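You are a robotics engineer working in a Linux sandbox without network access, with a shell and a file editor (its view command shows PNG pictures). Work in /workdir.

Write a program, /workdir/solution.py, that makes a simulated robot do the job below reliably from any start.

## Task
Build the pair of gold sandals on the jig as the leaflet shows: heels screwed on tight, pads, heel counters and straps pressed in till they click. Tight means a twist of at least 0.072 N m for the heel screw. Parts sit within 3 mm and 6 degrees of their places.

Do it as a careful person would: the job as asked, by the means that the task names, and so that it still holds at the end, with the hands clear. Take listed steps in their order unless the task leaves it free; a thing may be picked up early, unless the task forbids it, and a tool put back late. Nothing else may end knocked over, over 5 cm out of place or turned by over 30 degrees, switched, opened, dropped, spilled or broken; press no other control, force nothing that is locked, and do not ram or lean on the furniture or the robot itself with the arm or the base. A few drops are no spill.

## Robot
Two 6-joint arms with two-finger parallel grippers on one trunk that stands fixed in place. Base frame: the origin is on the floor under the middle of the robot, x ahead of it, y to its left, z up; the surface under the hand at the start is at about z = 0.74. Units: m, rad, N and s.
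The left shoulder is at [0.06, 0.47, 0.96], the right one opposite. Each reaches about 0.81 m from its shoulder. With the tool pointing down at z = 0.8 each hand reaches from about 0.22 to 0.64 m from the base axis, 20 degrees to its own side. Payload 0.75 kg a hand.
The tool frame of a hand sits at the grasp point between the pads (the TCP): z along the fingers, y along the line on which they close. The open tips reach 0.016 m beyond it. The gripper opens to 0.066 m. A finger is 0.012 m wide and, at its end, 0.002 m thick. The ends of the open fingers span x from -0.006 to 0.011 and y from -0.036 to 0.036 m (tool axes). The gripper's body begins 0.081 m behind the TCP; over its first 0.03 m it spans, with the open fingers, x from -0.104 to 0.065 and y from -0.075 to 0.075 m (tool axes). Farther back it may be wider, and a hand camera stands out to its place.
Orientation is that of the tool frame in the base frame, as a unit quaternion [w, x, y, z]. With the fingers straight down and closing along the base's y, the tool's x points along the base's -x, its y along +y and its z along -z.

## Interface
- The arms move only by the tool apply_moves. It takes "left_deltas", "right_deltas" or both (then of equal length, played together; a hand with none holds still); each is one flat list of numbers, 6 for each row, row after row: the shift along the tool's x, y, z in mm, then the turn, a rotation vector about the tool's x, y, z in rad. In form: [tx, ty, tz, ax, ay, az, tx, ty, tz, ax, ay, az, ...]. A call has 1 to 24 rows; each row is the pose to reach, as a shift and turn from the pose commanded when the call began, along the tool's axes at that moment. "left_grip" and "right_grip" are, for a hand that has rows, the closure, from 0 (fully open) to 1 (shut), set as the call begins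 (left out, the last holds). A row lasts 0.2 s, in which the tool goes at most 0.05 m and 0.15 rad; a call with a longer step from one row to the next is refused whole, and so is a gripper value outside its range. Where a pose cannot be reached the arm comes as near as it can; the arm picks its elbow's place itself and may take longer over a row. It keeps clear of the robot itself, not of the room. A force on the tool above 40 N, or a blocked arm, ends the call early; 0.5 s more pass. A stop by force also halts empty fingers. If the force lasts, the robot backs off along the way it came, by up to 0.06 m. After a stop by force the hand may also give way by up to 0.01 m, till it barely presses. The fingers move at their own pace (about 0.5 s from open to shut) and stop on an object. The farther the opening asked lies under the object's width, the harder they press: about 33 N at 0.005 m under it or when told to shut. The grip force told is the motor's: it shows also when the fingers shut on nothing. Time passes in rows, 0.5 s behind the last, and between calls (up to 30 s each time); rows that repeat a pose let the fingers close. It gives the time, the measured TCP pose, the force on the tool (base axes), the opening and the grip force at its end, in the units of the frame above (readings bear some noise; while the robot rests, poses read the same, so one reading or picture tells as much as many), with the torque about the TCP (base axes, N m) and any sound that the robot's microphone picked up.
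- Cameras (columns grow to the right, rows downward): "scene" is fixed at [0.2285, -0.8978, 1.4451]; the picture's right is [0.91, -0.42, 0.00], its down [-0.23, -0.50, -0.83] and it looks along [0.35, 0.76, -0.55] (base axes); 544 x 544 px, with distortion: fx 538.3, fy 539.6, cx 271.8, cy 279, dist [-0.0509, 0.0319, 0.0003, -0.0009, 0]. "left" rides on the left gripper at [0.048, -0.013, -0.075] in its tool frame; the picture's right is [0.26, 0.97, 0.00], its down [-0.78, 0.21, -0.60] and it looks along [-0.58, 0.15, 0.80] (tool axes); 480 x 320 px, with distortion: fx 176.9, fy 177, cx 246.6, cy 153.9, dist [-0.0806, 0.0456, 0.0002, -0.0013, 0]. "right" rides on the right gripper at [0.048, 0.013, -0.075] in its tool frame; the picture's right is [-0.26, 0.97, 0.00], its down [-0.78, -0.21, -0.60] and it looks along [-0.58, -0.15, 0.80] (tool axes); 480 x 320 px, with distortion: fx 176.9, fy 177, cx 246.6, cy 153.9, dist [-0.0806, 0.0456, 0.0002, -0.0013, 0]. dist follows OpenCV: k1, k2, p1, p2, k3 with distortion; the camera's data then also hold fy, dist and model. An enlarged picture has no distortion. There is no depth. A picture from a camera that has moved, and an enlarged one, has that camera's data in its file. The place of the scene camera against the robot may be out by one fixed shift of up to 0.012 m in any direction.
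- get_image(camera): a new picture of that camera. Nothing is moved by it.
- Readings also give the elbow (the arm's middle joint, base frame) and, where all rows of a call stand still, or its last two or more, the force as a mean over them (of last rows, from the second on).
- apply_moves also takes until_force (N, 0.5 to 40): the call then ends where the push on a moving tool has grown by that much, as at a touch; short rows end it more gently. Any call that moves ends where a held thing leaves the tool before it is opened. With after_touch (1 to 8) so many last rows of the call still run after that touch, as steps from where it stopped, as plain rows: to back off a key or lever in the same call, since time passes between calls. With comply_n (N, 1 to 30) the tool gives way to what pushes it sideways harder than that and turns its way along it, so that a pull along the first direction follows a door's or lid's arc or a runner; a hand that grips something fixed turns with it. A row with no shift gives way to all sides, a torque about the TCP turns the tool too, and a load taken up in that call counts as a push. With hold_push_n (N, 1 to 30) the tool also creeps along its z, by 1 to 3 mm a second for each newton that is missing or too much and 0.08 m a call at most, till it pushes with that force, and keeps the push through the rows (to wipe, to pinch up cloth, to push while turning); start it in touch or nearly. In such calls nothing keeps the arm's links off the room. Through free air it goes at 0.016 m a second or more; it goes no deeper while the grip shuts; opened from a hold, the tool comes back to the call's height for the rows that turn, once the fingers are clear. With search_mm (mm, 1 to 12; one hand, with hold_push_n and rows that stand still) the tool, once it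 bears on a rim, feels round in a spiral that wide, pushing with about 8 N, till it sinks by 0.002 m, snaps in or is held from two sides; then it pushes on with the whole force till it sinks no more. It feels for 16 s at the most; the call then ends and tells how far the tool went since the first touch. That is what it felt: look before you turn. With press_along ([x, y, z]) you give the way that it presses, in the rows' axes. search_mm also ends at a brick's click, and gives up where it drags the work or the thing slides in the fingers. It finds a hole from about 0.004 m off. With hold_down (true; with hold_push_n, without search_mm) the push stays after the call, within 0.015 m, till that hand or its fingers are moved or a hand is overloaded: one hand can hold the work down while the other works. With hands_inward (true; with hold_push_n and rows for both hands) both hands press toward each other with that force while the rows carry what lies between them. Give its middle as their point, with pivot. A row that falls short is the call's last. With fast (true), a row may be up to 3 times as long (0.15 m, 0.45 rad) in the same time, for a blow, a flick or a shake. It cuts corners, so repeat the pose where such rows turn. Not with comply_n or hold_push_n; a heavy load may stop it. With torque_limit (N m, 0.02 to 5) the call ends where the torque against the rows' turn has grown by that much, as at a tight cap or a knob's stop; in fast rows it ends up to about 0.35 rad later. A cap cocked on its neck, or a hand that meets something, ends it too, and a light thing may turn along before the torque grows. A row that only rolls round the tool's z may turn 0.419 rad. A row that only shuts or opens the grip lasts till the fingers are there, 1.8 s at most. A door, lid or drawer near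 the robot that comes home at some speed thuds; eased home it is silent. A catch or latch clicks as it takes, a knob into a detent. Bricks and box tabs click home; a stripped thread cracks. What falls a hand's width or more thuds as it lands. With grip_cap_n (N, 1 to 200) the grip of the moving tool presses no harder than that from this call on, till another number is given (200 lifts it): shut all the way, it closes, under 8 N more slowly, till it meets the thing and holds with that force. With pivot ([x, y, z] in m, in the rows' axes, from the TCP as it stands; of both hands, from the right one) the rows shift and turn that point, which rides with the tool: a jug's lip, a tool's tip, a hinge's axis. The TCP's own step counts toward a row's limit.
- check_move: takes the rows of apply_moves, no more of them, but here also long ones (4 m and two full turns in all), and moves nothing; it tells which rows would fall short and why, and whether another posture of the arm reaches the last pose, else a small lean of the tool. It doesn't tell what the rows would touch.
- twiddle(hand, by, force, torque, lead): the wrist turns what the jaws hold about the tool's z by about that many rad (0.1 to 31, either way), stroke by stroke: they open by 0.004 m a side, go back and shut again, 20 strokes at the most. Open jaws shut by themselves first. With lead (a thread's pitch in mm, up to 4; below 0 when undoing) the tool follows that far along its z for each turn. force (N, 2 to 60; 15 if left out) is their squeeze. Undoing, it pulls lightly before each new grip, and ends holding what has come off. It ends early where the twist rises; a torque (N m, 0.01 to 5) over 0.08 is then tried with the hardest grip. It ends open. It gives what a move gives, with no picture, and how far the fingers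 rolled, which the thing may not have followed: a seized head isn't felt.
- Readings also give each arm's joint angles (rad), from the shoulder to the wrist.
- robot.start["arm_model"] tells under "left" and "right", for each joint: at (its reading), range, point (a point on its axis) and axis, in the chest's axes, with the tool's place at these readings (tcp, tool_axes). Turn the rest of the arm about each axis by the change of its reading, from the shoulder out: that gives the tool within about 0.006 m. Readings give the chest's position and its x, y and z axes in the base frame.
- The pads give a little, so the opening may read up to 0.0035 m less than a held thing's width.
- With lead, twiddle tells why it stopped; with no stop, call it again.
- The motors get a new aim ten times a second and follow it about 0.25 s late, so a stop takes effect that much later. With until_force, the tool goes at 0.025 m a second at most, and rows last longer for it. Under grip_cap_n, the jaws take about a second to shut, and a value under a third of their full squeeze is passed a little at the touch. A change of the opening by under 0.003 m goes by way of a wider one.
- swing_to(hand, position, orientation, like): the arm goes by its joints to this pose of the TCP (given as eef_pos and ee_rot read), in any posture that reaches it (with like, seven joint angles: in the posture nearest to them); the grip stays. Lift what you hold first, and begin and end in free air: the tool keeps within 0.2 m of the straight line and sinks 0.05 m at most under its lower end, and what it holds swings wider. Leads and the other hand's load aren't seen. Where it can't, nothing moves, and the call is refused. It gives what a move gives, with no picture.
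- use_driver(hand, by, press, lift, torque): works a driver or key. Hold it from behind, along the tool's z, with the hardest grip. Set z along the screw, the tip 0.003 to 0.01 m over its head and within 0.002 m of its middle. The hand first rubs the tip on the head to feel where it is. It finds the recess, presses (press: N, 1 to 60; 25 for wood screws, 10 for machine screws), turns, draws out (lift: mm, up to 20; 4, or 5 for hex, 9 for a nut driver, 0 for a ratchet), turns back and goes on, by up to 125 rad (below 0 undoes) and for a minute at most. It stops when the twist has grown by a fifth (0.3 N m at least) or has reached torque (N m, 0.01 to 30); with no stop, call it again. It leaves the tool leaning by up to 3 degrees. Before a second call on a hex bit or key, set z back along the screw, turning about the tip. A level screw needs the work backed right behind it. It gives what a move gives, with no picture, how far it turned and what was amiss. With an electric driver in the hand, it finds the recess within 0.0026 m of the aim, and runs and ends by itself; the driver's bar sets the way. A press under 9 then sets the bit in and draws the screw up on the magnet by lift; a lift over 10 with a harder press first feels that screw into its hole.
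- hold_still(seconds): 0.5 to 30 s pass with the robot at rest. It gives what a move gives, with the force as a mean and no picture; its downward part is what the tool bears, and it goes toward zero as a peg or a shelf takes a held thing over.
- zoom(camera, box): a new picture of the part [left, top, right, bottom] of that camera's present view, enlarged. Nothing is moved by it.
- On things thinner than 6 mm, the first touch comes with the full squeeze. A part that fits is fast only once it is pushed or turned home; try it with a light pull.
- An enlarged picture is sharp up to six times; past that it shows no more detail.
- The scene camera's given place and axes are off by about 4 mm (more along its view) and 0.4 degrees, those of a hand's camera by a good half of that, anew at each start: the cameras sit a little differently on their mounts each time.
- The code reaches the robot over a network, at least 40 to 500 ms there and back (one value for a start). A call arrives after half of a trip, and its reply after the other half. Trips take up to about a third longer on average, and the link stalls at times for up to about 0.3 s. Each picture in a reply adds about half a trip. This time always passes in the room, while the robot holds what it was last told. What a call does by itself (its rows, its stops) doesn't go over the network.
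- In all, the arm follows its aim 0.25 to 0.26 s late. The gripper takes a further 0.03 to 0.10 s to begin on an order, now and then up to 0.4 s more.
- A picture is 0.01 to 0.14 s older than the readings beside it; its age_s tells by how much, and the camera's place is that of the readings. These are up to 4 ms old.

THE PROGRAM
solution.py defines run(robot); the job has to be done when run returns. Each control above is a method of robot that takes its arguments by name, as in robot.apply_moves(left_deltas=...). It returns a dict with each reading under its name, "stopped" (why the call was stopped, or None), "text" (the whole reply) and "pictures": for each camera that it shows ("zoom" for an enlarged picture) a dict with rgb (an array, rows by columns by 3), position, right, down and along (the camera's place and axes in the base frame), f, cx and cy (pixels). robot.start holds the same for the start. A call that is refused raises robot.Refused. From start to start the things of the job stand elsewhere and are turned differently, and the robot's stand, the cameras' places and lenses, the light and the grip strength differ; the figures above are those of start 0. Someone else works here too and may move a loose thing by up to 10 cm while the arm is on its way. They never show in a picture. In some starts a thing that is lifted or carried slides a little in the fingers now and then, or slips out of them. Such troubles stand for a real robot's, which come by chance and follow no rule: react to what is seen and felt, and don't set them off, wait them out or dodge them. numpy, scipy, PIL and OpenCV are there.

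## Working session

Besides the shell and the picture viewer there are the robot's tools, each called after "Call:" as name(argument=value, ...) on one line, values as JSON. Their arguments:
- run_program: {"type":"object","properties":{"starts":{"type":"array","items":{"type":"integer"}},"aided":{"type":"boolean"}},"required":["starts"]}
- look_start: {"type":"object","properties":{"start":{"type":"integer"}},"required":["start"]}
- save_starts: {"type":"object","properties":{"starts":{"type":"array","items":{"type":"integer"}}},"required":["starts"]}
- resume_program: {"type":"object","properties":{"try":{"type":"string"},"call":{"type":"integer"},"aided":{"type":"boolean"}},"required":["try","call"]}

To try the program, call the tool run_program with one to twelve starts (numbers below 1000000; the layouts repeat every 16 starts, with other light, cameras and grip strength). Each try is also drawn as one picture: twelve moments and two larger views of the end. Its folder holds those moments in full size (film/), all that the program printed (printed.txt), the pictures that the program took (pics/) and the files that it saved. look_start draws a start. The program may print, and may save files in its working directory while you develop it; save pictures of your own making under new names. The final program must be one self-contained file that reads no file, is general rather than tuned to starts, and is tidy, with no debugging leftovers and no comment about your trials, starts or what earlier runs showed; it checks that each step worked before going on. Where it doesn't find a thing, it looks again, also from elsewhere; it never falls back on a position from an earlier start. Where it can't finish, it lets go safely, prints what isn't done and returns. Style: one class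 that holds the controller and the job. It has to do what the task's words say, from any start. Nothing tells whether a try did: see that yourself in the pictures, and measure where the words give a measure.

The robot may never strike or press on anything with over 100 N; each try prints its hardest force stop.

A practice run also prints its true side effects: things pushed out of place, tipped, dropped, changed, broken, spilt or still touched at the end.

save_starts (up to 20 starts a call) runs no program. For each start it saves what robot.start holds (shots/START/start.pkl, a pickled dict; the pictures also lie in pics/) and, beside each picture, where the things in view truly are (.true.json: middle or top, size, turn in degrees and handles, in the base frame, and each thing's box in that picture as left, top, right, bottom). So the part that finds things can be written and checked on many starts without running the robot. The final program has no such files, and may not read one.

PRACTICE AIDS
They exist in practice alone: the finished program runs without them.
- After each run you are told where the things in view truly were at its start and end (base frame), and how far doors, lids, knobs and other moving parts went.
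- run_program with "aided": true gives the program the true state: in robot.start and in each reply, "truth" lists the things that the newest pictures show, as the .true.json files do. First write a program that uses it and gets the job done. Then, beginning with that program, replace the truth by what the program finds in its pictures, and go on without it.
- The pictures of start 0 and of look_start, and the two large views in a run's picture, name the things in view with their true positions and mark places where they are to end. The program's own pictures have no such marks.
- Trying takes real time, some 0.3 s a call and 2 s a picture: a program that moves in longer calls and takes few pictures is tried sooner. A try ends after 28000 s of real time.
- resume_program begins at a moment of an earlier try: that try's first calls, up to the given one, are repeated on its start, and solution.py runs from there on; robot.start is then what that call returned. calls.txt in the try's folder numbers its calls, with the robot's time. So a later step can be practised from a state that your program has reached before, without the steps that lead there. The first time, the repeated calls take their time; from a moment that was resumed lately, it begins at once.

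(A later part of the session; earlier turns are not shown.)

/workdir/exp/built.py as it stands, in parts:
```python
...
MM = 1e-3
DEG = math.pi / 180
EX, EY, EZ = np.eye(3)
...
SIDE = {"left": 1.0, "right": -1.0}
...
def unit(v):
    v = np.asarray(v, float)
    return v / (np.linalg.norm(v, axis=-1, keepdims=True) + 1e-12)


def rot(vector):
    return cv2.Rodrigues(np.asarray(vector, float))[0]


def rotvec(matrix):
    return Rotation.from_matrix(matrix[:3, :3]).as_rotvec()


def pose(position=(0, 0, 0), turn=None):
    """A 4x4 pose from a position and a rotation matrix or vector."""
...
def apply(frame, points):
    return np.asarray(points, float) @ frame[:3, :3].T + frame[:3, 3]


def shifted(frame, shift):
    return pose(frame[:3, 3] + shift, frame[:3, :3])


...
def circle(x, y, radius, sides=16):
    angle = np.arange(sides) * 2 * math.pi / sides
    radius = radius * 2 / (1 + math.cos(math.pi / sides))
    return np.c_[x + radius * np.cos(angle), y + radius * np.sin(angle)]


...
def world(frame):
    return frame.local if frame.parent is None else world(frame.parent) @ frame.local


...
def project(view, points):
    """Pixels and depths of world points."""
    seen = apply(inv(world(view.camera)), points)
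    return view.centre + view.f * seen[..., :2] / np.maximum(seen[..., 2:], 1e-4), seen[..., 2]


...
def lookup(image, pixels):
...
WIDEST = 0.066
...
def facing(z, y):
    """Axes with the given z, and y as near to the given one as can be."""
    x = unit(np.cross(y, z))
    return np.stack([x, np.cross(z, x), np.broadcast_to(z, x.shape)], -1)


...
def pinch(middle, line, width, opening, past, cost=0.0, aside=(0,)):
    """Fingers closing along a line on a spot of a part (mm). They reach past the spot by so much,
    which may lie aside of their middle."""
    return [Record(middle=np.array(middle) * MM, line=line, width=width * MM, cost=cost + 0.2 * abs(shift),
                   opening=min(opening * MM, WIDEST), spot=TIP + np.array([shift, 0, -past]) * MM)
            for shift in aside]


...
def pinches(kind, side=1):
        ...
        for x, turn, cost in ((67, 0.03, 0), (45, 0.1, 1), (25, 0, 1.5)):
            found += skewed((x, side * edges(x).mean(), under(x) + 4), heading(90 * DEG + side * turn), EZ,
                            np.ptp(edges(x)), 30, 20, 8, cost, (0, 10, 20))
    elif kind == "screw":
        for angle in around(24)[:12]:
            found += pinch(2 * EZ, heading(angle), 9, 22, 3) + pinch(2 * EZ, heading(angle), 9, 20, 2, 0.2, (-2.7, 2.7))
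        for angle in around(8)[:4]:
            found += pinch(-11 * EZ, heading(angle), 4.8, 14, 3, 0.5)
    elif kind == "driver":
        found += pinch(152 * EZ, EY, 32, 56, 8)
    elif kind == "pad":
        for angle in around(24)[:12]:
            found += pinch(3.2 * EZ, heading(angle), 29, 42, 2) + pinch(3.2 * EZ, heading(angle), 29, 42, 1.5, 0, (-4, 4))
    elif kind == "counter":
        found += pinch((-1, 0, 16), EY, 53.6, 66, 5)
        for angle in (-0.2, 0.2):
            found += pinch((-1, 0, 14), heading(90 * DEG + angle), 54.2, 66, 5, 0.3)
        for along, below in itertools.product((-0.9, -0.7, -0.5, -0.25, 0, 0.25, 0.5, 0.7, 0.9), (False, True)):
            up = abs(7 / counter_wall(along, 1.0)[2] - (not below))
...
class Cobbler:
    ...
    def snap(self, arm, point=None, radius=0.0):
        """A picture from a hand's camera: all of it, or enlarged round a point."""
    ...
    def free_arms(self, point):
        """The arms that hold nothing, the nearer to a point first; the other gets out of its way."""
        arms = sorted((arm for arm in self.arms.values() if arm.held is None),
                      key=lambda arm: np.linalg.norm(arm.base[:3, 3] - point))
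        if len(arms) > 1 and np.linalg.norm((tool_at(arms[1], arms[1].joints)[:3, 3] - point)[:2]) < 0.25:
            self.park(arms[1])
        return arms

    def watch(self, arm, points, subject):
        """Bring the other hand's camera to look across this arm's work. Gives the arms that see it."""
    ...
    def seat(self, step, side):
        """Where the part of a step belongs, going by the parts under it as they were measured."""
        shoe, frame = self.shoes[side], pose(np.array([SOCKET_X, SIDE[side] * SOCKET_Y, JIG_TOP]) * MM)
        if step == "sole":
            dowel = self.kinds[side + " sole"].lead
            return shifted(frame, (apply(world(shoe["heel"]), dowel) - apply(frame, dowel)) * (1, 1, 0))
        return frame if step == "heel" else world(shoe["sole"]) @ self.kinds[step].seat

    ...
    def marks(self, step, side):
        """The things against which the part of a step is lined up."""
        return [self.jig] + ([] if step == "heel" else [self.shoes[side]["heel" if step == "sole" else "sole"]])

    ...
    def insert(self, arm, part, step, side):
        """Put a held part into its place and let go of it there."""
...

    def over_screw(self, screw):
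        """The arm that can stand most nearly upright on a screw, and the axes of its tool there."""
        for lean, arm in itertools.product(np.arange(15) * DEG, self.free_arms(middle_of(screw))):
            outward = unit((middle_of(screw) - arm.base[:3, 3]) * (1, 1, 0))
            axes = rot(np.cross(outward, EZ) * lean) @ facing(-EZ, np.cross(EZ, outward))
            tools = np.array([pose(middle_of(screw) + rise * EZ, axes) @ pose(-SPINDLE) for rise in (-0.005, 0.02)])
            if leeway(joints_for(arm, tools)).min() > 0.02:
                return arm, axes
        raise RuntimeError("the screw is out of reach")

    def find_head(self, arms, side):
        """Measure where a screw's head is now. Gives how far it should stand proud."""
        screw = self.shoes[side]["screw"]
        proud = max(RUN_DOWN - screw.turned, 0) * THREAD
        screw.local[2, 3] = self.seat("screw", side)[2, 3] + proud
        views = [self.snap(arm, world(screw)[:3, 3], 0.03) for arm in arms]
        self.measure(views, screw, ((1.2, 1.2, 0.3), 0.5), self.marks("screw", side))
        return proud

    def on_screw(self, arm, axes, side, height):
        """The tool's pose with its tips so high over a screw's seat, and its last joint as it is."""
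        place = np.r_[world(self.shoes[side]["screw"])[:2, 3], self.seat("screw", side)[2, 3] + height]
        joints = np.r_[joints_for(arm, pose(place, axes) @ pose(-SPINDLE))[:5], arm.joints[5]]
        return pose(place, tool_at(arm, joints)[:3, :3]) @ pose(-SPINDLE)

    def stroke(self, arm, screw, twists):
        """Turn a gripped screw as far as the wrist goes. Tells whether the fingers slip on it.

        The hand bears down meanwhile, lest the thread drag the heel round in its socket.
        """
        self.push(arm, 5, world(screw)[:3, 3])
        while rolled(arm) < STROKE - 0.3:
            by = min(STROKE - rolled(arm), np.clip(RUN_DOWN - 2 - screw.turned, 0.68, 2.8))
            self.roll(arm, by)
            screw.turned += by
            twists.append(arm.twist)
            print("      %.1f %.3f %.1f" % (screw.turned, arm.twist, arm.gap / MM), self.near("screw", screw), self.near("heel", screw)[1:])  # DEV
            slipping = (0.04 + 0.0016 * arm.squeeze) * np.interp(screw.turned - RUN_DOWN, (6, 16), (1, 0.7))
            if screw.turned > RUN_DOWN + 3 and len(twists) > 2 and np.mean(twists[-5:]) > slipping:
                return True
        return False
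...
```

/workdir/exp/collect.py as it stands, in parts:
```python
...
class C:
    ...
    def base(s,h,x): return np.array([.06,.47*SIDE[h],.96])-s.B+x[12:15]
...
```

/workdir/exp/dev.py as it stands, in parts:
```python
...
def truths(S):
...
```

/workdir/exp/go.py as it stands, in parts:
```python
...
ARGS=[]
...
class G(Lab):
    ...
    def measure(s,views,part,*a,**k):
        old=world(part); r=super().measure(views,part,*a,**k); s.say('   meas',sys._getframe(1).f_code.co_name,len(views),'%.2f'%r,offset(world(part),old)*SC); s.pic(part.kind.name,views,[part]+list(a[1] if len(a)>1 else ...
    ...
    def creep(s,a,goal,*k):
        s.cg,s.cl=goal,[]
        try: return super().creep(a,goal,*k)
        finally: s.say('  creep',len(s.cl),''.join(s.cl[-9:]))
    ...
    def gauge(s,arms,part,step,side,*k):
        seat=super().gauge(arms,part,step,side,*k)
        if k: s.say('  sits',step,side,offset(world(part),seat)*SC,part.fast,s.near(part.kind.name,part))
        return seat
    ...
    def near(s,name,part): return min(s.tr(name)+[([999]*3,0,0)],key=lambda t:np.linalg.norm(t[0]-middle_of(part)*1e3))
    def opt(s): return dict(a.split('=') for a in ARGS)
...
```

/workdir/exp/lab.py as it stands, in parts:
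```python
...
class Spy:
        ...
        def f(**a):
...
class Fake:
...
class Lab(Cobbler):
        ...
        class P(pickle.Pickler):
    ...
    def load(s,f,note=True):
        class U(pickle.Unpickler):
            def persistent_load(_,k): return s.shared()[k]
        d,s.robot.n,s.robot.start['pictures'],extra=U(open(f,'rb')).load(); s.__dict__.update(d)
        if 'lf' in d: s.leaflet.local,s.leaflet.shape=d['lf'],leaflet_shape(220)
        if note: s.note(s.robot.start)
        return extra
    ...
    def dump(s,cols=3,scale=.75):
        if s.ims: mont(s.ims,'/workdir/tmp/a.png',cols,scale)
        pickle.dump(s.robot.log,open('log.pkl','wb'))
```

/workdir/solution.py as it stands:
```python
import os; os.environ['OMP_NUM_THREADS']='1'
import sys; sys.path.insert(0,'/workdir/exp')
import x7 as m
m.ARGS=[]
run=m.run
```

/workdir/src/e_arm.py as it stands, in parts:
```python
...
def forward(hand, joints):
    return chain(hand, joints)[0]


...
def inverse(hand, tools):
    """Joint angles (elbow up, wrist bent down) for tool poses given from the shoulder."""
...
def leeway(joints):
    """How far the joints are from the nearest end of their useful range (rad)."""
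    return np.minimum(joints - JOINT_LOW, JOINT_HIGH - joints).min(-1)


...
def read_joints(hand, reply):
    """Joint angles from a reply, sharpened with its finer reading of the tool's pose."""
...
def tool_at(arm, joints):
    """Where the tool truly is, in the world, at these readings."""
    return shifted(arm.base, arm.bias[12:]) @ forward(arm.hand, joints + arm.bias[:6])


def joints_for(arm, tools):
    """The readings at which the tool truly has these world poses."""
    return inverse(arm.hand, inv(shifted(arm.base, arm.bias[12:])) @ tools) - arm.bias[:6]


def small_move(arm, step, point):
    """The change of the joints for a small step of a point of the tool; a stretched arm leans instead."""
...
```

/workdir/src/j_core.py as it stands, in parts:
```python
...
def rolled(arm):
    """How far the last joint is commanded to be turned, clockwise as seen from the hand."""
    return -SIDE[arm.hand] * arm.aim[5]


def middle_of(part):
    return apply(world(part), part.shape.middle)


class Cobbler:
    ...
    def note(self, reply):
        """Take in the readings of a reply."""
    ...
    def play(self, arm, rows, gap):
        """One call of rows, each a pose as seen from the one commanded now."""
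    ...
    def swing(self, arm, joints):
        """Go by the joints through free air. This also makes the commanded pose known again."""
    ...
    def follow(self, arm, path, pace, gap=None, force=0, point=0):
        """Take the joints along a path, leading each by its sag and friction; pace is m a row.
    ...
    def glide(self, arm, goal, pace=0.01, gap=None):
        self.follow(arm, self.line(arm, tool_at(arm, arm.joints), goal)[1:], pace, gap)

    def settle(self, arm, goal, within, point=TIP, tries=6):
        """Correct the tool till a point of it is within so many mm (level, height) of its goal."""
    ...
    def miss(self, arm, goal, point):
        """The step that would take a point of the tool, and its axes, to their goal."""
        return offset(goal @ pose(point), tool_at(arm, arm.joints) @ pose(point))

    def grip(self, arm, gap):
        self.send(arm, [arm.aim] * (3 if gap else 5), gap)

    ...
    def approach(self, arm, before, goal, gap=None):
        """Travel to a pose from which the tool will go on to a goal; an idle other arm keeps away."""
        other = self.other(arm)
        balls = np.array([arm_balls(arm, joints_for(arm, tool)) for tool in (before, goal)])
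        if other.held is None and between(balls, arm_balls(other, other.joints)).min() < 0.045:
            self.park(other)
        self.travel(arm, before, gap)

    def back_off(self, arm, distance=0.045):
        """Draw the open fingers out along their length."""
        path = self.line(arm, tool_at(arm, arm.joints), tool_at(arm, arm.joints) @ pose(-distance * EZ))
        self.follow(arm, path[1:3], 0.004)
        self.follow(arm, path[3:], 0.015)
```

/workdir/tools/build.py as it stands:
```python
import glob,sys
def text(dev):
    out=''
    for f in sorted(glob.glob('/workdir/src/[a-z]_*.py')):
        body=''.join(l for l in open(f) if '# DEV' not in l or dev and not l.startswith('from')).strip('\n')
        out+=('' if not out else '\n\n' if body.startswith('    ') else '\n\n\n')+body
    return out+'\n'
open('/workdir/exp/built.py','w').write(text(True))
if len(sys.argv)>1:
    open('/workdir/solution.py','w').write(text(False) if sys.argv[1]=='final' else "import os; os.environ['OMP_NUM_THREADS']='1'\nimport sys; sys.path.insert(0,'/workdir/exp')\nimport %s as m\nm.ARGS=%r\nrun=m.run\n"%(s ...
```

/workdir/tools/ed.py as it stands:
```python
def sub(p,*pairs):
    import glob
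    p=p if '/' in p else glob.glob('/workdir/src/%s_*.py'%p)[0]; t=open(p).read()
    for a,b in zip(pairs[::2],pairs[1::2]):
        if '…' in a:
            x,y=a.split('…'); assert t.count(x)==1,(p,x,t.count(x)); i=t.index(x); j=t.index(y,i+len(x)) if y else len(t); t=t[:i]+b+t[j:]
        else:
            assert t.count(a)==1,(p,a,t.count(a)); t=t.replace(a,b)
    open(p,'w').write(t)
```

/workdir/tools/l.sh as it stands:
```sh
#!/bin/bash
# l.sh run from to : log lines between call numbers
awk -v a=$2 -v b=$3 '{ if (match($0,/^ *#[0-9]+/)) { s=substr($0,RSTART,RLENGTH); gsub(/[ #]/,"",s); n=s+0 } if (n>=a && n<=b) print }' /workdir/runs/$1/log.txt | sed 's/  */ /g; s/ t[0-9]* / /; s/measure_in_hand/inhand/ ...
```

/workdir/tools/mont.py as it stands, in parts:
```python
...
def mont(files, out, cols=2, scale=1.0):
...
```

```bash
cd /workdir && cat > tmp/e1.py <<'EOF'
import sys; sys.path.insert(0,'tools')
from ed import sub
sub('f','''    elif kind == "driver":
        found += pinch(152 * EZ, EY, 32, 56, 8)
''','')
sub('j','# The point between the fingertips…# Where the left camera','''# The point between the fingertips that goes onto a screw.
SPINDLE = np.array([0.8, 0, 16.2]) * MM
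# The roll at which a stroke of the wrist begins, its longest and its shortest length (rad).
STROKE_START, LONG_STROKE, SHORT_STROKE = -1.7, 4.4, 1.0
# How far a screw sinks for each radian, and by how many it has to be turned till it is down.
THREAD, RUN_DOWN = 0.8 * MM / (2 * math.pi), 37.5
# The twist to which a screw is turned (N m): what the leaflet asks for, with a margin.
TIGHT = 0.08
''',
'''    def play(self, arm, rows, gap):…    def swing''','''    def play(self, arm, rows, gap=None, **order):
        """One call of rows, each a pose as seen from the one commanded now."""
        order[arm.hand + "_deltas"] = [float(v) for row in rows for v in (*row[:3, 3] / MM, *rotvec(row))]
        if gap is not None:
            order[arm.hand + "_grip"] = float(np.clip(1 - gap / WIDEST, 0, 1))
        reply = self.note(self.robot.apply_moves(**order))
        if reply["stopped"] or "out of reach" in reply["text"]:
            arm.aim, arm.aim_known = arm.joints, False
            raise RuntimeError(reply["stopped"] or "the %s arm fell short" % arm.hand)

    def roll(self, arm, by, pace=0.41, **order):
        """Turn the last joint alone, clockwise as seen from the hand."""
        self.play(arm, [pose(turn=EZ * angle) for angle in np.linspace(0, by, int(abs(by) / pace) + 2)[1:]], **order)
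        arm.aim = arm.aim - SIDE[arm.hand] * by * np.eye(6)[5]

''')
sub('m','    def over_screw(self, screw):…    # ------------------------------------------------------------ the job','''    def over_screw(self, screw):
        """The arm that stands best on a screw, upright but not stretched, and the axes of its tool there."""
        best = (np.inf,)
        for lean, arm in itertools.product(np.arange(15), self.free_arms(middle_of(screw))):
            outward = unit((middle_of(screw) - arm.base[:3, 3]) * (1, 1, 0))
            axes = rot(np.cross(outward, EZ) * lean * DEG) @ facing(-EZ, np.cross(EZ, outward))
            joints = joints_for(arm, np.array([pose(middle_of(screw) + rise * EZ, axes) @ pose(-SPINDLE)
                                               for rise in (0, 0.02)]))
            cost = (lean / 5) ** 2 + (max(0.95 - joints[0, 2], 0) / 0.2) ** 2
            if hasattr(self, "forced"): cost = abs(lean - self.forced)  # DEV
            if leeway(joints).min() > 0.02 and cost < best[0]:
                best = (cost, arm, axes)
        if best[0] == np.inf:
            raise RuntimeError("the screw is out of reach")
        return best[1:]

    def find_head(self, arms, side):
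        """Measure where a screw's head is now. Gives how far it should stand proud."""
        screw = self.shoes[side]["screw"]
        proud = max(RUN_DOWN - screw.turned, 0) * THREAD
        screw.local[2, 3] = self.seat("screw", side)[2, 3] + proud
        views = [self.snap(arm, world(screw)[:3, 3], 0.03) for arm in arms]
        self.measure(views, screw, ((1.2, 1.2, 0.3), 0.5), self.marks("screw", side))
        return proud

    def on_screw(self, arm, axes, side, height):
        """The tool's pose with its tips so high over a screw's seat, and its last joint as it is."""
        place = np.r_[world(self.shoes[side]["screw"])[:2, 3], self.seat("screw", side)[2, 3] + height]
        joints = np.r_[joints_for(arm, pose(place, axes) @ pose(-SPINDLE))[:5], arm.joints[5]]
        return pose(place, tool_at(arm, joints)[:3, :3]) @ pose(-SPINDLE)

    def take_head(self, arm, axes, side, proud):
        """Lower the fingers round a screw's head and shut them. Tells whether they hold it.

        The hand then bears down, lest the thread drag the heel round in its socket.
        """
        self.settle(arm, self.on_screw(arm, axes, side, proud + 4 * MM), (2, 2.5), SPINDLE, 2)
        tool, depth = self.on_screw(arm, axes, side, 0), proud - (2 if proud > 1.5 * MM else 4) * MM
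        self.creep(arm, tool, SPINDLE, depth - MM, depth)
        across, along, _ = self.miss(arm, tool, SPINDLE)[:3] * (1, 1, 0) @ tool[:3, :3]
        print("      off %.1f %.1f" % (across / MM, along / MM))  # DEV
        if abs(across) > 1.5 * MM or abs(along) > 2.5 * MM:
            return False
        self.grip(arm, 0)
        if not 6 * MM < arm.gap < 11 * MM:
            return False
        centred = arm.joints + small_move(arm, self.miss(arm, tool, SPINDLE) * (1, 1, 0, 0, 0, 0), SPINDLE)
        self.follow(arm, [centred], 0.004, force=7, point=apply(tool, SPINDLE))
        return True

    def stroke(self, arm, screw):
        """Turn a gripped screw on, near its end only by a little. Tells whether the twist stopped it."""
        by, start = np.clip(RUN_DOWN + 2.1 - screw.turned, SHORT_STROKE, LONG_STROKE), rolled(arm)
        tight = False
        try:
            self.roll(arm, by, 0.41 if screw.turned + by < RUN_DOWN else 0.2, torque_limit=TIGHT)
        except RuntimeError as stop:
            tight = "torque" in str(stop)
            print("      stop", stop)  # DEV
        screw.turned += rolled(arm) - start
        print("      %.1f %.3f %.1f" % (screw.turned, arm.twist, arm.gap / MM), tight, self.near("screw", screw), self.near("heel", screw)[1:])  # DEV
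        return tight

    def tighten(self, side):
        """Run a screw down with the fingers, stroke by stroke, till it has twice stopped them."""
        screw = self.shoes[side]["screw"]
        arm, axes = self.over_screw(screw)
        over = pose(world(screw)[:3, 3], axes) @ pose(-SPINDLE)
        arm.spinning, arm.opening = True, 0.018
        self.approach(arm, shifted(over, 0.016 * EZ), over, arm.opening)
        self.roll(arm, STROKE_START - rolled(arm))
        arms = self.watch(arm, world(screw)[:3, 3] + np.outer((0.002, 0.012), EZ), screw)
        stops = 0
        for _ in range(18):
            self.roll(arm, STROKE_START - rolled(arm))
            proud = self.find_head(arms, side)
            if self.take_head(arm, axes, side, proud):
                stops += self.stroke(arm, screw) and screw.turned > RUN_DOWN - 2
            self.follow(arm, [arm.joints], 0.004, arm.opening)
            self.glide(arm, self.on_screw(arm, axes, side, proud + 5 * MM), 0.004)
            if not arm.aim_known:
                self.swing(arm, arm.joints)
            if stops == 2 or screw.turned > RUN_DOWN + 6:
                break
        self.back_off(arm, 0.025)
        arm.spinning = False
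        self.gauge(arms, screw, "screw", side, ((1.5, 1.5, 3), 1))
        if not stops:
            raise RuntimeError("the screw does not get tight")
        screw.local, screw.fast = self.seat("screw", side), True

''')
EOF
python tmp/e1.py && cat > exp/x8.py <<'EOF'
# tighten only, from a checkpoint. args: ck=, [lean=]
from go import *
import go
def run(robot):
    go.ARGS=ARGS; out=sys.stdout; sys.stdout=open('log.txt','w',1); s=G(robot); s.B=truths(int(os.getcwd().split('start')[-1].split('_')[0]))[0]
    s.load('/workdir/runs/'+s.opt()['ck'])
    if 'lean' in s.opt(): s.forced=float(s.opt()['lean'])
    try:
        side=[k for k,v in s.shoes.items() if 'screw' in v and not v['screw'].fast][0]; s.tighten(side)
    except Exception: traceback.print_exc(file=sys.stdout)
    finally: sys.stdout=out; pickle.dump(s.robot.log,open('log.pkl','wb'))
EOF
python tools/build.py x8 ck=043_start17/ck_564.pkl
```

```text
(no output)
```

Call:
resume_program(try="043_start17", call=564, aided=true)

```text
start 17: the program ran to its end; ended at 1055 s after 250 calls; force stops 0; side effects: none; picture: runs/055_start17/film.png
truly, at the start (base frame, m): block heel middle [0.718, 0.352, 0.765], turned -102.0 degrees; left sandal sole middle [0.455, 0.17, 0.775], turned -90.0 degrees; block heel middle [0.685, 0.257, 0.765], turned -169.0 degrees; right sandal sole middle [0.455, -0.19, 0.775], turned -90.0 degrees; heel pad middle [0.315, 0.275, 0.761], turned -90.0 degrees; heel counter middle [0.565, 0.297, 0.774], turned -74.0 degrees; wide strap middle [0.323, 0.336, 0.773], turned 129.0 degrees; bow strap middle [0.284, 0.167, 0.756], turned -65.0 degrees; heel screw middle [0.275, 0.043, 0.758], turned -159.0 degrees; heel pad middle [0.315, -0.295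, 0.761], turned -90.0 degrees; heel counter middle [0.416, -0.273, 0.774], turned -114.0 degrees; wide strap middle [0.48, -0.295, 0.775], turned -90.0 degrees; bow strap middle [0.536, -0.327, 0.77], turned -168.0 degrees; sandal jig middle [0.455, -0.01, 0.756], turned -90.0 degrees; sandal kit board middle [0.44, -0.01, 0.767], turned -90.0 degrees; cross screwdriver middle [0.44, -0.388, 0.764], turned 0.0 degrees
truly, at the end (base frame, m): block heel middle [0.363, -0.065, 0.782], turned -90.0 degrees; left sandal sole middle [0.456, 0.044, 0.783], turned -90.0 degrees; block heel middle [0.363, 0.045, 0.782], turned -95.0 degrees; right sandal sole middle [0.456, -0.065, 0.783], turned -90.0 degrees; heel screw middle [0.364, 0.045, 0.804], turned 91.0 degrees; heel pad middle [0.315, 0.275, 0.761], turned -90.0 degrees; heel counter middle [0.564, 0.33, 0.773], turned -72.0 degrees; wide strap middle [0.323, 0.336, 0.773], turned 128.0 degrees; bow strap middle [0.284, 0.167, 0.756], turned -65.0 degrees; heel screw middle [0.275, 0.043, 0.758], turned -159.0 degrees; heel pad middle [0.315, -0.295, 0.761], turned -90.0 degrees; heel counter middle [0.416, -0.273, 0.774], turned -114.0 degrees; wide strap middle [0.48, -0.295, 0.775], turned -90.0 degrees; bow strap middle [0.535, -0.325, 0.77], turned -168.0 degrees; sandal kit board middle [0.44, -0.01, 0.767], turned -90.0 degrees; sandal jig middle [0.455, -0.01, 0.756], turned -90.0 degrees
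```

```bash
cd /workdir; tools/l.sh 055_start17 0 9999 230 | grep -v "meas find"
```

```text
#579 creep 6 (0.3 0.8 7.1|2)(0.2 0.7 6.4|2)(-0.0 1.0 3.6|2)(-0.2 -0.6 3.1|2)(0.3 -1.6 2.8|2)(-0.1 -0.6 1.6|2)
 off -0.5 0.4
 4.4 0.053 8.2 False ([-76, 56, 69], -89.0, 2) (-91.0, 1)
#593 creep 4 (-0.1 0.4 6.6|1)(-0.4 0.8 4.6|1)(-0.5 0.8 3.1|1)(-0.0 -1.6 1.5|2)
 off -1.1 1.1
 8.8 0.063 7.9 False ([-77, 56, 68], 21.0, 2) (-93.0, 1)
#607 creep 5 (-2.5 1.0 7.1|1)(-1.6 0.1 4.0|1)(-1.1 -0.4 3.9|2)(-1.1 0.3 1.8|2)(0.0 0.6 1.4|0)
 off 0.4 -0.4
 13.2 0.089 8.0 False ([-76, 56, 68], 136.0, 1) (-93.0, 0)
#622 creep 5 (0.5 -0.2 6.7|2)(0.4 0.0 4.5|2)(-0.8 1.6 1.5|2)(-0.7 1.4 1.4|3)(0.2 -1.2 1.1|3)
 off -0.7 1.1
 17.6 0.079 8.0 False ([-76, 56, 67], -115.0, 0) (-94.0, 0)
#649 creep 17 (1.3 -1.1 1.0|11)(1.3 -1.0 1.1|10)(1.0 -0.7 1.1|10)(1.0 -0.6 1.1|8)(0.9 -0.5 1.1|9)(0.8 -0.4 1.1|8)(0.1 0.4 1.2|6)(-0.1 0.4 1.2|5)(-0.1 0.4 1.2|4)
 off 0.2 -0.4
 22.0 0.036 7.8 False ([-77, 56, 67], -4.0, 1) (-94.0, 1)
#677 creep 18 (0.7 -1.3 0.9|11)(0.7 -1.4 0.9|13)(0.7 -1.3 0.9|14)(0.4 -0.7 0.9|11)(0.4 -0.6 1.2|8)(0.1 -0.4 1.2|8)(-1.0 1.1 1.2|6)(-0.7 0.6 1.1|7)(-0.6 0.5 0.9|8)
 off -0.1 -0.8
 26.4 0.104 8.1 False ([-76, 56, 66], 109.0, 0) (-94.0, 0)
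#698 creep 11 (-0.1 -0.8 1.8|3)(-0.3 -0.5 1.3|4)(-0.3 -0.4 1.0|5)(-0.3 -0.4 1.0|7)(-0.3 -0.4 1.0|8)(-0.1 -0.4 0.9|10)(0.4 -1.0 0.8|14)(0.6 -1.0 0.9|14)(0.7 -1.0 0.8|17)
 off -0.2 1.2
 30.8 0.012 8.0 False ([-77, 56, 65], -138.0, 0) (-96.0, 0)
#718 creep 10 (-0.6 -1.5 2.2|2)(-0.3 -1.1 1.0|7)(-0.1 -1.2 1.0|9)(-0.1 -1.2 0.9|12)(0.2 -1.5 0.9|16)(0.2 -1.2 0.9|15)(0.1 -0.8 0.9|14)(0.1 -0.7 0.9|12)(-0.1 -0.3 1.1|11)
 off -0.3 0.2
 35.2 0.103 8.3 False ([-77, 57, 65], -25.0, 1) (-96.0, 1)
#735 creep 7 (-1.6 0.2 1.3|2)(-1.4 0.0 1.2|4)(-1.1 -0.5 1.0|5)(-0.3 -1.3 1.0|8)(-0.0 -1.9 1.2|12)(0.4 -2.5 1.1|16)(0.4 -2.2 1.1|16)
 off -1.3 1.9
 39.6 0.075 8.0 False ([-76, 57, 65], 113.0, 1) (-96.0, 1)
#753 creep 8 (-0.7 -0.4 4.1|2)(-1.0 -0.4 1.2|4)(-0.5 -0.9 1.0|12)(0.0 -1.6 1.0|14)(0.2 -1.7 1.0|12)(0.2 -1.4 1.0|15)(0.1 -1.1 1.0|13)(0.2 -0.8 1.1|12)
 off -0.5 0.7
 40.6 0.098 7.6 False ([-76, 56, 64], 104.0, 0) (-95.0, 0)
#770 creep 8 (-1.6 -1.0 4.5|2)(-1.3 -0.6 2.4|2)(-0.5 -0.5 1.2|5)(-0.5 -0.5 1.2|9)(-0.4 -0.8 1.0|11)(-0.1 -0.8 1.1|11)(-0.0 -1.0 1.1|12)(0.6 -1.6 1.0|17)
 off -0.7 1.5
 41.6 0.062 7.7 False ([-76, 55, 64], 97.0, 0) (-95.0, 0)
#788 creep 8 (-0.7 -0.5 2.7|2)(-0.8 -0.4 1.3|4)(-0.6 -0.7 1.2|8)(-0.4 -1.2 1.0|12)(0.0 -1.7 0.9|15)(0.1 -1.8 0.9|17)(0.1 -1.8 0.9|18)(0.1 -1.8 0.9|17)
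 off -1.2 1.4
 42.6 0.042 7.4 False ([-75, 55, 64], 94.0, 0) (-95.0, 0)
#805 creep 8 (0.7 -0.5 5.6|3)(0.7 -0.6 3.9|3)(-0.1 0.5 1.4|5)(-0.1 0.5 1.3|5)(-0.1 0.2 1.3|10)(0.0 -0.3 1.1|12)(0.1 -0.4 1.1|13)(0.4 -0.7 1.1|15)
 off -0.2 0.8
 43.6 0.026 8.1 False ([-76, 55, 64], 91.0, 0) (-95.0, 0)
#814 meas gauge 2 0.89 [-0.8 1.2 -0.2 0.2 0.1 -0. ]
#814 sits screw left [-0.5 1. -0.1 0.1 -0.5 0. ] False ([-76, 55, 64], 91.0, 0)
Traceback (most recent call last):
 File "/workdir/exp/x8.py", line 9, in run
 side=[k for k,v in s.shoes.items() if 'screw' in v and not v['screw'].fast][0]; s.tighten(side)
 ~~~~~~~~~^^^^^^
 File "/workdir/exp/built.py", line 2280, in tighten
 raise RuntimeError("the screw does not get tight")
RuntimeError: the screw does not get tight
```

```bash
cd /workdir && cat > tmp/j6.py <<'EOF'
import sys; sys.path.insert(0,'exp')
from lab import *
R,ck=sys.argv[1:3]; L=pickle.load(open(f'/workdir/runs/{R}/log.pkl','rb'))
s=Lab(Fake(int(R.split('start')[1])%16)); s.load(f'/workdir/runs/{ck}.pkl',False); h=sys.argv[3]; a=s.arms[h]
T=forward(h,a.aim); np.set_printoptions(precision=2,linewidth=200,suppress=True)
for n,k,arg,r in L:
    if n>s.robot.n and k=='swing_to' and arg['hand']==h: T=forward(h,np.delete(arg['like'],2))
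    if n>s.robot.n and h+'_deltas' in arg:
        d=np.array(arg[h+'_deltas'][-6:]); T=T@pose(d[:3]*MM,d[3:]); q=read_joints(h,r); aim=inverse(h,T)
        if abs(d[5])>.5: print(n,'%.1f'%d[5],((aim-q)*1e3).round(1),'tw %.3f'%-np.dot(r[h+'_moment'],T[:3,2]),r[h+'_moment'],r[h+'_contact_force'],r[h+'_finger_gap'],r[h+'_finger_force'])
EOF
python tmp/j6.py 055_start17 043_start17/ck_564 left; ls runs/055_start17/v runs/055_start17/pics | head -60
```

```text
567 -1.7 [  1.7 -30.2  -0.7  -1.8   1.7  11.8] tw 0.036 [0.09, 0.12, 0.02] [4.3, -7.0, 0.4] 0.0177 0.0
582 -1.9 [  0.6 -13.   -1.1  -0.1   6.9 -22. ] tw 0.052 [0.05, -0.02, 0.05] [3.9, -3.8, 2.7] 0.0082 20.4
585 1.9 [ -0.1 -21.4  -7.5  -0.9   4.5  11. ] tw -0.003 [-0.01, 0.09, -0.01] [0.4, 1.4, -0.7] 0.0179 0.0
596 -1.9 [  1.3 -13.4   0.5  -1.    6.   -8. ] tw 0.063 [0.09, -0.06, 0.06] [2.9, -5.7, 3.1] 0.0079 20.1
599 1.9 [  0.8 -27.4  -5.5  -2.5  -0.6  10.6] tw 0.002 [0.06, -0.02, 0.0] [2.1, -0.3, -0.1] 0.0179 0.1
610 -1.9 [ -0.6 -12.1  -3.2   0.5   6.2 -16. ] tw 0.089 [0.0, -0.01, 0.09] [0.8, -0.7, 1.8] 0.008 19.7
613 1.9 [ -1.3 -26.9  -6.2  -0.7   0.9  10.4] tw 0.019 [0.03, 0.09, 0.01] [0.3, 0.3, -0.6] 0.018 0.0
625 -1.9 [  0.5 -12.7  -2.   -0.9  11.6 -10.4] tw 0.079 [0.06, 0.08, 0.07] [4.9, -6.8, 6.6] 0.008 19.8
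628 1.9 [  0.1 -24.   -9.7   1.6   4.4   6. ] tw 0.036 [0.05, 0.16, 0.02] [1.9, -0.1, -0.3] 0.0182 0.0
652 -1.9 [  0.4 -13.3  -0.8   0.5   4.6 -18. ] tw 0.035 [0.09, -0.02, 0.03] [1.4, -2.4, 1.8] 0.0078 19.5
655 1.9 [  0.8 -25.9  -2.1  -0.7  -2.2   6.5] tw -0.055 [-0.01, 0.07, -0.06] [-0.1, 0.1, 0.2] 0.0181 0.1
680 -1.9 [  0.2 -12.9  -0.4  -1.4   4.4 -18.7] tw 0.104 [-0.07, 0.0, 0.11] [-0.2, 0.6, 0.9] 0.0081 20.2
683 1.9 [  0.  -26.1  -3.1  -1.6  -2.8   6.3] tw 0.019 [-0.03, 0.01, 0.02] [-1.6, 2.5, -1.0] 0.018 0.0
701 -1.9 [  1.2 -12.3  -0.8  -2.    6.7 -19.3] tw 0.013 [-0.09, -0.01, 0.02] [0.9, -2.0, 2.7] 0.008 19.8
704 1.9 [ -0.5 -28.   -2.9  -3.7  -0.7  14.2] tw -0.021 [0.09, 0.04, -0.03] [2.4, -3.3, -1.1] 0.0179 0.1
721 -1.9 [  1.1 -11.9  -1.3  -1.    5.8 -11.2] tw 0.103 [0.04, 0.01, 0.1] [0.9, -1.1, 2.8] 0.0083 19.9
724 1.9 [  0.1 -26.5  -2.1  -2.2   1.9  13.4] tw -0.018 [0.11, 0.06, -0.03] [3.1, -3.1, -0.1] 0.018 0.1
738 -1.9 [  1.2 -13.4   1.8   0.3   3.8 -15.6] tw 0.075 [-0.12, -0.08, 0.09] [0.3, -0.2, 1.3] 0.008 20.2
741 1.9 [ -0.5 -32.4  -1.8  -3.    3.4  10.6] tw -0.026 [0.08, -0.02, -0.03] [4.4, -5.1, -0.2] 0.0182 0.1
756 1.0 [ -3.1 -11.8  -2.9  -2.3  -1.2 -13.8] tw 0.098 [-0.1, -0.06, 0.11] [-3.1, 3.2, 5.9] 0.0076 20.1
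759 -1.0 [ -0.5 -28.   -6.1  -2.7  -0.5  11.3] tw 0.009 [-0.07, 0.04, 0.01] [-0.3, 2.1, -0.3] 0.0174 0.1
773 1.0 [ -3.1 -12.6  -0.6  -2.5  -2.7 -14.5] tw 0.061 [0.04, -0.03, 0.06] [-3.2, 2.1, 7.7] 0.0077 20.3
776 -1.0 [  0.6 -31.9   0.3  -0.5   3.4   4.3] tw 0.013 [0.07, 0.11, 0.0] [4.4, -6.0, -0.1] 0.0179 0.2
791 1.0 [ -2.6 -11.5  -0.8  -8.   -3.5  -6. ] tw 0.042 [-0.03, -0.08, 0.05] [-2.2, 3.3, 9.1] 0.0074 19.7
794 -1.0 [  2.2 -26.2  -4.9  -2.2   0.9   8.3] tw 0.017 [-0.14, -0.05, 0.03] [-3.3, 3.9, -0.7] 0.0184 0.1
808 1.0 [  0.7 -14.4   2.8  -2.9  -1.3 -10.2] tw 0.026 [-0.09, -0.12, 0.04] [-0.8, 0.5, 2.7] 0.0081 20.6
runs/055_start17/pics:
613_zoom.json
613_zoom.png
619_zoom.json
619_zoom.png
620_zoom.json
620_zoom.png
636_zoom.json
636_zoom.png
637_zoom.json
637_zoom.png
650_zoom.json
650_zoom.png
651_zoom.json
651_zoom.png
665_zoom.json
665_zoom.png
666_zoom.json
666_zoom.png
680_zoom.json
680_zoom.png
681_zoom.json
681_zoom.png
708_zoom.json
708_zoom.png
709_zoom.json
709_zoom.png
736_zoom.json
736_zoom.png
737_zoom.json
737_zoom.png
758_zoom.json
758_zoom.png
759_zoom.json
759_zoom.png
778_zoom.json
778_zoom.png
779_zoom.json
779_zoom.png
796_zoom.json
796_zoom.png
797_zoom.json
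797_zoom.png
814_zoom.json
814_zoom.png
815_zoom.json
815_zoom.png
832_zoom.json
832_zoom.png
833_zoom.json
833_zoom.png
850_zoom.json
850_zoom.png
851_zoom.json
851_zoom.png
868_zoom.json
868_zoom.png
869_zoom.json
869_zoom.png
```

```bash
cd /workdir && cat tools/mont.py | head -20; cd runs/055_start17/pics; python - <<'EOF'
import cv2,numpy as np
ims=[cv2.imread(f'{n}_zoom.png') for n in (758,759,796,797,814,815)]
cv2.imwrite('/workdir/tmp/a.png',np.vstack([np.hstack(ims[i:i+2]) for i in (0,2,4)]))
EOF
sed -n 91,99p /workdir/src/c_models.py; sed -n 41,85p /workdir/src/d_vision.py
```

```text
import sys, cv2, numpy as np
def mont(files, out, cols=2, scale=1.0):
    ims=[cv2.imread(f) if isinstance(f,str) else f for f in files]
    if scale!=1: ims=[cv2.resize(i,None,fx=scale,fy=scale,interpolation=cv2.INTER_CUBIC if scale>1 else cv2.INTER_AREA) for i in ims]
    h=max(i.shape[0] for i in ims); w=max(i.shape[1] for i in ims)
    rows=(len(ims)+cols-1)//cols
    M=np.zeros((rows*h,cols*w,3),np.uint8)
    for k,i in enumerate(ims):
        M[(k//cols)*h:(k//cols)*h+i.shape[0],(k%cols)*w:(k%cols)*w+i.shape[1]]=i
    cv2.imwrite(out,M)
if __name__=='__main__':
    mont(sys.argv[4:], sys.argv[1], int(sys.argv[2]), float(sys.argv[3]))
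def screw_shape():
    profile = [(1.7, -15), (2.4, -14), (2.4, 0), (4.5, 0), (4.5, 2.8), (3.6, 4)]
    return mesh(turned(0, 0, profile, STEEL, 16, 70))


def pad_shape():
    return mesh(turned(0, 0, [(14.5, 0), (14.5, 5.4)], WHITE, 32))


def make_view(picture, camera, blinds=()):
    """An undistorted picture, with the frame of its camera and the robot's parts as they stood."""
    rgb = picture["rgb"]
    tone = tones(rgb[::4, ::4]).reshape(-1, 3)
    grey = tone[(np.abs(tone[:, 1] - 0.05) < 0.22) & (np.abs(tone[:, 2]) < 0.1) & (tone[:, 0] > 4.7)]
    white = np.median(grey, 0) if len(grey) > 100 else np.array([5.15, 0.06, -0.02])
    return Record(rgb=rgb, camera=camera, blinds=list(blinds), f=float(picture["f"]), white=white,
                  centre=np.array([picture["cx"], picture["cy"]], float) - PIXEL_MIDDLE,
                  size=np.array(rgb.shape[1::-1]),
                  smooth=cv2.GaussianBlur(rgb.astype(np.float32), (0, 0), 0.7))


PIXEL_MIDDLE = 0.5


def project(view, points):
    """Pixels and depths of world points."""
    seen = apply(inv(world(view.camera)), points)
    return view.centre + view.f * seen[..., :2] / np.maximum(seen[..., 2:], 1e-4), seen[..., 2]


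def sight(view, pixels):
    """The eye and the unit rays through pixels."""
    frame = world(view.camera)
    rays = np.c_[(np.reshape(pixels, (-1, 2)) - view.centre) / view.f]
    return frame[:3, 3], unit(level(rays, 1.0) @ frame[:3, :3].T)


def framed(view, pixels, margin=0):
    return np.all((pixels >= margin) & (pixels <= view.size - 1 - margin), -1)


def lookup(image, pixels):
    flat = np.reshape(pixels, (-1, 2)).astype(np.float32)
    rows = np.zeros((len(flat) // 1024 + 1, 1024, 2), np.float32)
    rows.reshape(-1, 2)[:len(flat)] = flat
    values = cv2.remap(image, rows, None, cv2.INTER_LINEAR, borderMode=cv2.BORDER_REPLICATE)
    values = values.reshape((-1,) + image.shape[2:])[:len(flat)]
    return values.reshape(np.shape(pixels)[:-1] + image.shape[2:])


def pixel_grid(view, step):
    return np.stack(np.meshgrid(*(np.arange(step / 2, n, step) for n in view.size)), -1)
```

View /workdir/tmp/a.png

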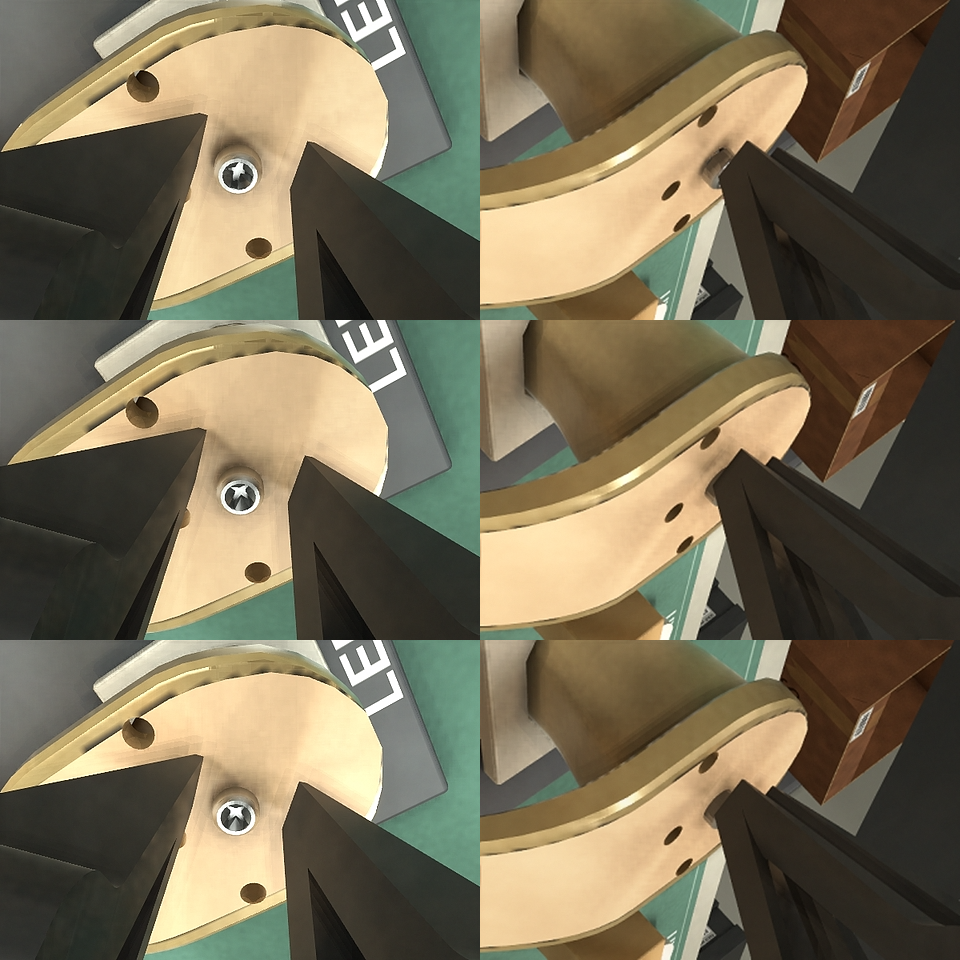

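```bash
cd /workdir && cat runs/055_start17/pics/758_zoom.json | head -c 600; echo; cat > exp/cross.py <<'EOF'
# cross.py RUN ck hand side: replays find_head pictures, saves (view, screw pose, true yaw)
from lab import *
import json,glob,re
R,ck,h,side=sys.argv[1:5]; L=pickle.load(open(f'/workdir/runs/{R}/log.pkl','rb'))
s=Lab(Fake(int(R.split('start')[1])%16)); s.load(f'/workdir/runs/{ck}.pkl',False); n0=s.robot.n
pics=sorted(glob.glob(f'/workdir/runs/{R}/pics/*_zoom.png'),key=lambda f:int(f.split('/')[-1].split('_')[0]))
have={n:r for n,k,a,r in L}; zs=[n for n in range(L[0][0],L[-1][0]+3) if n not in have]
print(len(pics),len(zs),zs[:6],pics[:4])
EOF
cd exp; python cross.py 055_start17 043_start17/ck_564 left left; head -c 600 ../runs/055_start17/calls.txt; echo; sed -n 564,580p ../runs/055_start17/calls.txt | cut -c1-150; ls ../runs/043_start13/pics | wc -l;  grep -c zoom ../runs/043_start13/calls.txt
```

```text
{"position": [0.3447, 0.009, 0.9146], "right": [-0.8808, 0.4708, 0.0511], "down": [0.4259, 0.7401, 0.5205], "along": [0.2072, 0.4802, -0.8524], "f": 530.1, "cx": 244.2, "cy": 252.4, "age_s": 0.024}
29 28 [570, 571, 586, 587, 600, 601] ['/workdir/runs/055_start17/pics/613_zoom.png', '/workdir/runs/055_start17/pics/619_zoom.png', '/workdir/runs/055_start17/pics/620_zoom.png', '/workdir/runs/055_start17/pics/636_zoom.png']
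1 5.3 s zoom
2 6.1 s zoom
3 6.7 s zoom
4 7.9 s swing_to
5 8.7 s swing_to
6 11.0 s apply_moves
7 11.1 s zoom
8 11.6 s zoom
9 11.7 s zoom
10 11.8 s zoom
11 11.9 s zoom
12 14.4 s apply_moves
13 14.4 s zoom
14 14.6 s zoom
15 14.7 s zoom
16 14.8 s zoom
17 14.9 s zoom
18 17.4 s apply_moves
19 17.5 s zoom
20 17.6 s zoom
21 17.7 s zoom
22 17.8 s zoom
23 17.9 s zoom
24 21.6 s apply_moves
25 21.7 s zoom
26 21.8 s zoom
27 21.9 s zoom
28 22.0 s zoom
29 22.1 s zoom
30 25.2 s apply_moves
31 25.3 s zoom
32 25.4 s zoom
33 25.5 s zoom
34 25.6 s zoom
35 25.7 s zoom
36 28.8 s apply_moves
37 28.8 s zoom
38 29.0 s
564 753.8 s zoom
565 764.5 s apply_moves
566 765.7 s apply_moves
567 767.3 s apply_moves
568 772.5 s apply_moves
569 773.3 s apply_moves
570 773.4 s zoom
571 773.5 s zoom
572 775.9 s apply_moves
573 777.1 s apply_moves
574 777.8 s apply_moves
575 778.6 s apply_moves
576 779.4 s apply_moves
577 780.2 s apply_moves
578 781.0 s apply_moves
579 781.8 s apply_moves
580 783.6 s apply_moves
574
284
```

```bash
cd /workdir && cat > exp/cross.py <<'EOF'
# replays find_head pictures, saves (view, screw pose, true yaw)
from lab import *
import json,glob,re
out=[]
for R in sys.argv[1:]:
    L=pickle.load(open(f'/workdir/runs/{R}/log.pkl','rb')); have={n:r for n,k,a,r in L}
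    pics=sorted(glob.glob(f'/workdir/runs/{R}/pics/*_zoom.png'),key=lambda f:int(f.split('/')[-1].split('_')[0]))
    zs=[int(l.split()[0]) for l in open(f'/workdir/runs/{R}/calls.txt') if 'zoom' in l]; P=dict(zip(zs[::-1],pics[::-1]))
    s=Lab(Fake(int(R.split('start')[1])%16)); yaw=None
    if R[:3]=='055': s.load('/workdir/runs/043_start17/ck_564.pkl',False)
    for l in open(f'/workdir/runs/{R}/log.txt'):
        m=re.match(r'#(\d+) t\d+ STEP screw',l)
        if m: s.load(f'/workdir/runs/{R}/ck_{m[1]}.pkl',False); yaw=None; cnt=0
        m=re.match(r' +([\d.]+) [-\d.]+ [\d.]+ (?:False )?\(\[.*?\], ([-\d.]+),',l)
        if m: yaw=float(m[2]); cnt=float(m[1])
        m=re.match(r'#(\d+) t\d+ +meas find_head (\d)',l)
        if m:
            n,k=int(m[1]),int(m[2]); s.note(have[max(i for i in have if i<n)]); side=[k for k,v in s.shoes.items() if 'screw' in v and not v['screw'].fast][0]; sc=s.shoes[side]['screw']
            arms=sorted(s.arms.values(),key=lambda a:np.linalg.norm(tool_at(a,a.joints)[:3,3]-middle_of(sc)))[:k]; q=list(range(n-k+1,n+1))
            def zoom(**a):
                f=P[q.pop(0)]; return dict(pictures=dict(zoom=json.load(open(f[:-3]+'json'))|dict(rgb=cv2.imread(f)[...,::-1].copy())))
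            s.robot.zoom=zoom; sc.turned=cnt if yaw is not None else 0; V=[]; ms=Lab.measure
            s.measure=lambda v,*a,**k:(V.extend(v),V.append(ms(s,v,*a,**k)))
            s.find_head(arms,side); v=V[0]; v.blinds=[]; out.append((R,n,side,sc.turned,yaw,v,world(sc),V[-1]))
pickle.dump(out,open('/workdir/tmp/cross.pkl','wb')); print(len(out))
EOF
cd exp; time python cross.py 055_start17 043_start{3,4,7,10,13,17,22}
```

```text
130
real	1m1.608s
user	0m59.441s
sys	0m0.998s
```

```bash
cd /workdir/exp && cat > ../tmp/c2.py <<'EOF'
import sys; sys.path.insert(0,'/workdir/exp')
from lab import *
D=pickle.load(open('/workdir/tmp/cross.pkl','rb')); ims=[]
g=np.stack(np.meshgrid(np.linspace(-5,5,96),np.linspace(5,-5,96)),-1)*MM
for R,n,side,t,yaw,v,F,sh in D:
    if t<25: continue
    P=F[:3,3]+np.dstack([g,0*g[...,0]+.7*MM]); im=lookup(v.smooth,project(v,P)[0]).astype(np.uint8)[...,::-1].copy()
    cv2.circle(im,(48,48),1,(0,0,255),-1); cv2.putText(im,'%s %d'%(R[9:],yaw%90),(2,10),0,.35,(255,0,0)); ims.append(im)
mont(ims,'/workdir/tmp/a.png',10,1)
EOF
python ../tmp/c2.py
```

```text
(no output)
```

View /workdir/tmp/a.png

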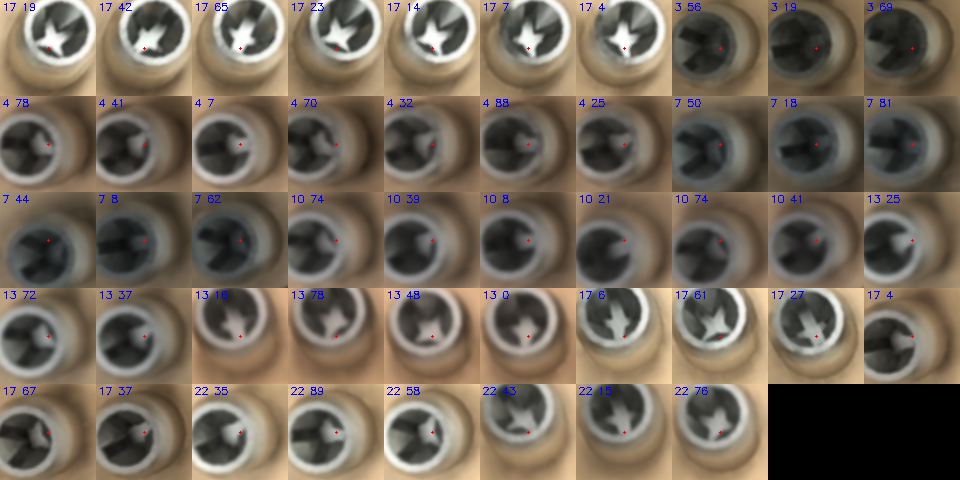

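```bash
cd /workdir/exp && cat > ../tmp/c3.py <<'EOF'
import sys; sys.path.insert(0,'/workdir/exp')
from lab import *
D=[d for d in pickle.load(open('/workdir/tmp/cross.pkl','rb')) if d[4] is not None and d[3]>12]
grid=np.stack(np.mgrid[-45:46,-45:46],-1)*.1*MM
def look(v,F): return np.log(lookup(v.smooth,project(v,F[:3,3]+np.dstack([grid,0*grid[...,0]+4*MM]))[0]).mean(-1)+5)
def same(a,b,r=2.4):
    rr=np.linalg.norm(grid[8:-8,8:-8],axis=-1); t=b[8:-8,8:-8]
    m=cv2.matchTemplate(a,t,cv2.TM_CCOEFF_NORMED,mask=(rr<3.7*MM).astype(np.uint8)); i,j=np.unravel_index(m.argmax(),m.shape)
    hp=lambda x:cv2.GaussianBlur(x,(0,0),1.5)-cv2.GaussianBlur(x*(rr<2.6*MM),(0,0),6)/(cv2.GaussianBlur((rr<2.6*MM).astype(np.float32),(0,0),6)+1e-6)
    u=a[i:i+75,j:j+75]; k=rr<r*MM
    return np.corrcoef(u[k],t[k])[0,1],np.corrcoef(hp(u)[k],hp(t)[k])[0,1]
res={}
for a,b in itertools.combinations(D,2):
    if a[0]==b[0] and a[2]==b[2]:
        d=abs((a[4]-b[4]+45)%90-45); res.setdefault(int(d//8),[]).append(same(look(*a[5:7]),look(*b[5:7])))
for k in sorted(res): print(k*8,len(res[k]),np.percentile(res[k],(0,10,50,90,100),0).T.round(2).tolist())
EOF
python ../tmp/c3.py
```

```text
0 16 [[0.53, 0.93, 0.97, 0.98, 0.98], [0.31, 0.89, 0.95, 0.97, 0.98]]
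8 19 [[0.54, 0.74, 0.89, 0.94, 0.95], [0.0, 0.61, 0.81, 0.86, 0.87]]
16 48 [[0.52, 0.64, 0.77, 0.9, 0.94], [0.36, 0.44, 0.59, 0.74, 0.83]]
24 29 [[0.41, 0.52, 0.66, 0.84, 0.87], [0.24, 0.3, 0.41, 0.61, 0.66]]
32 58 [[0.01, 0.39, 0.61, 0.83, 0.9], [-0.19, 0.14, 0.34, 0.53, 0.69]]
40 15 [[0.25, 0.34, 0.51, 0.73, 0.88], [0.02, 0.04, 0.16, 0.43, 0.67]]
```

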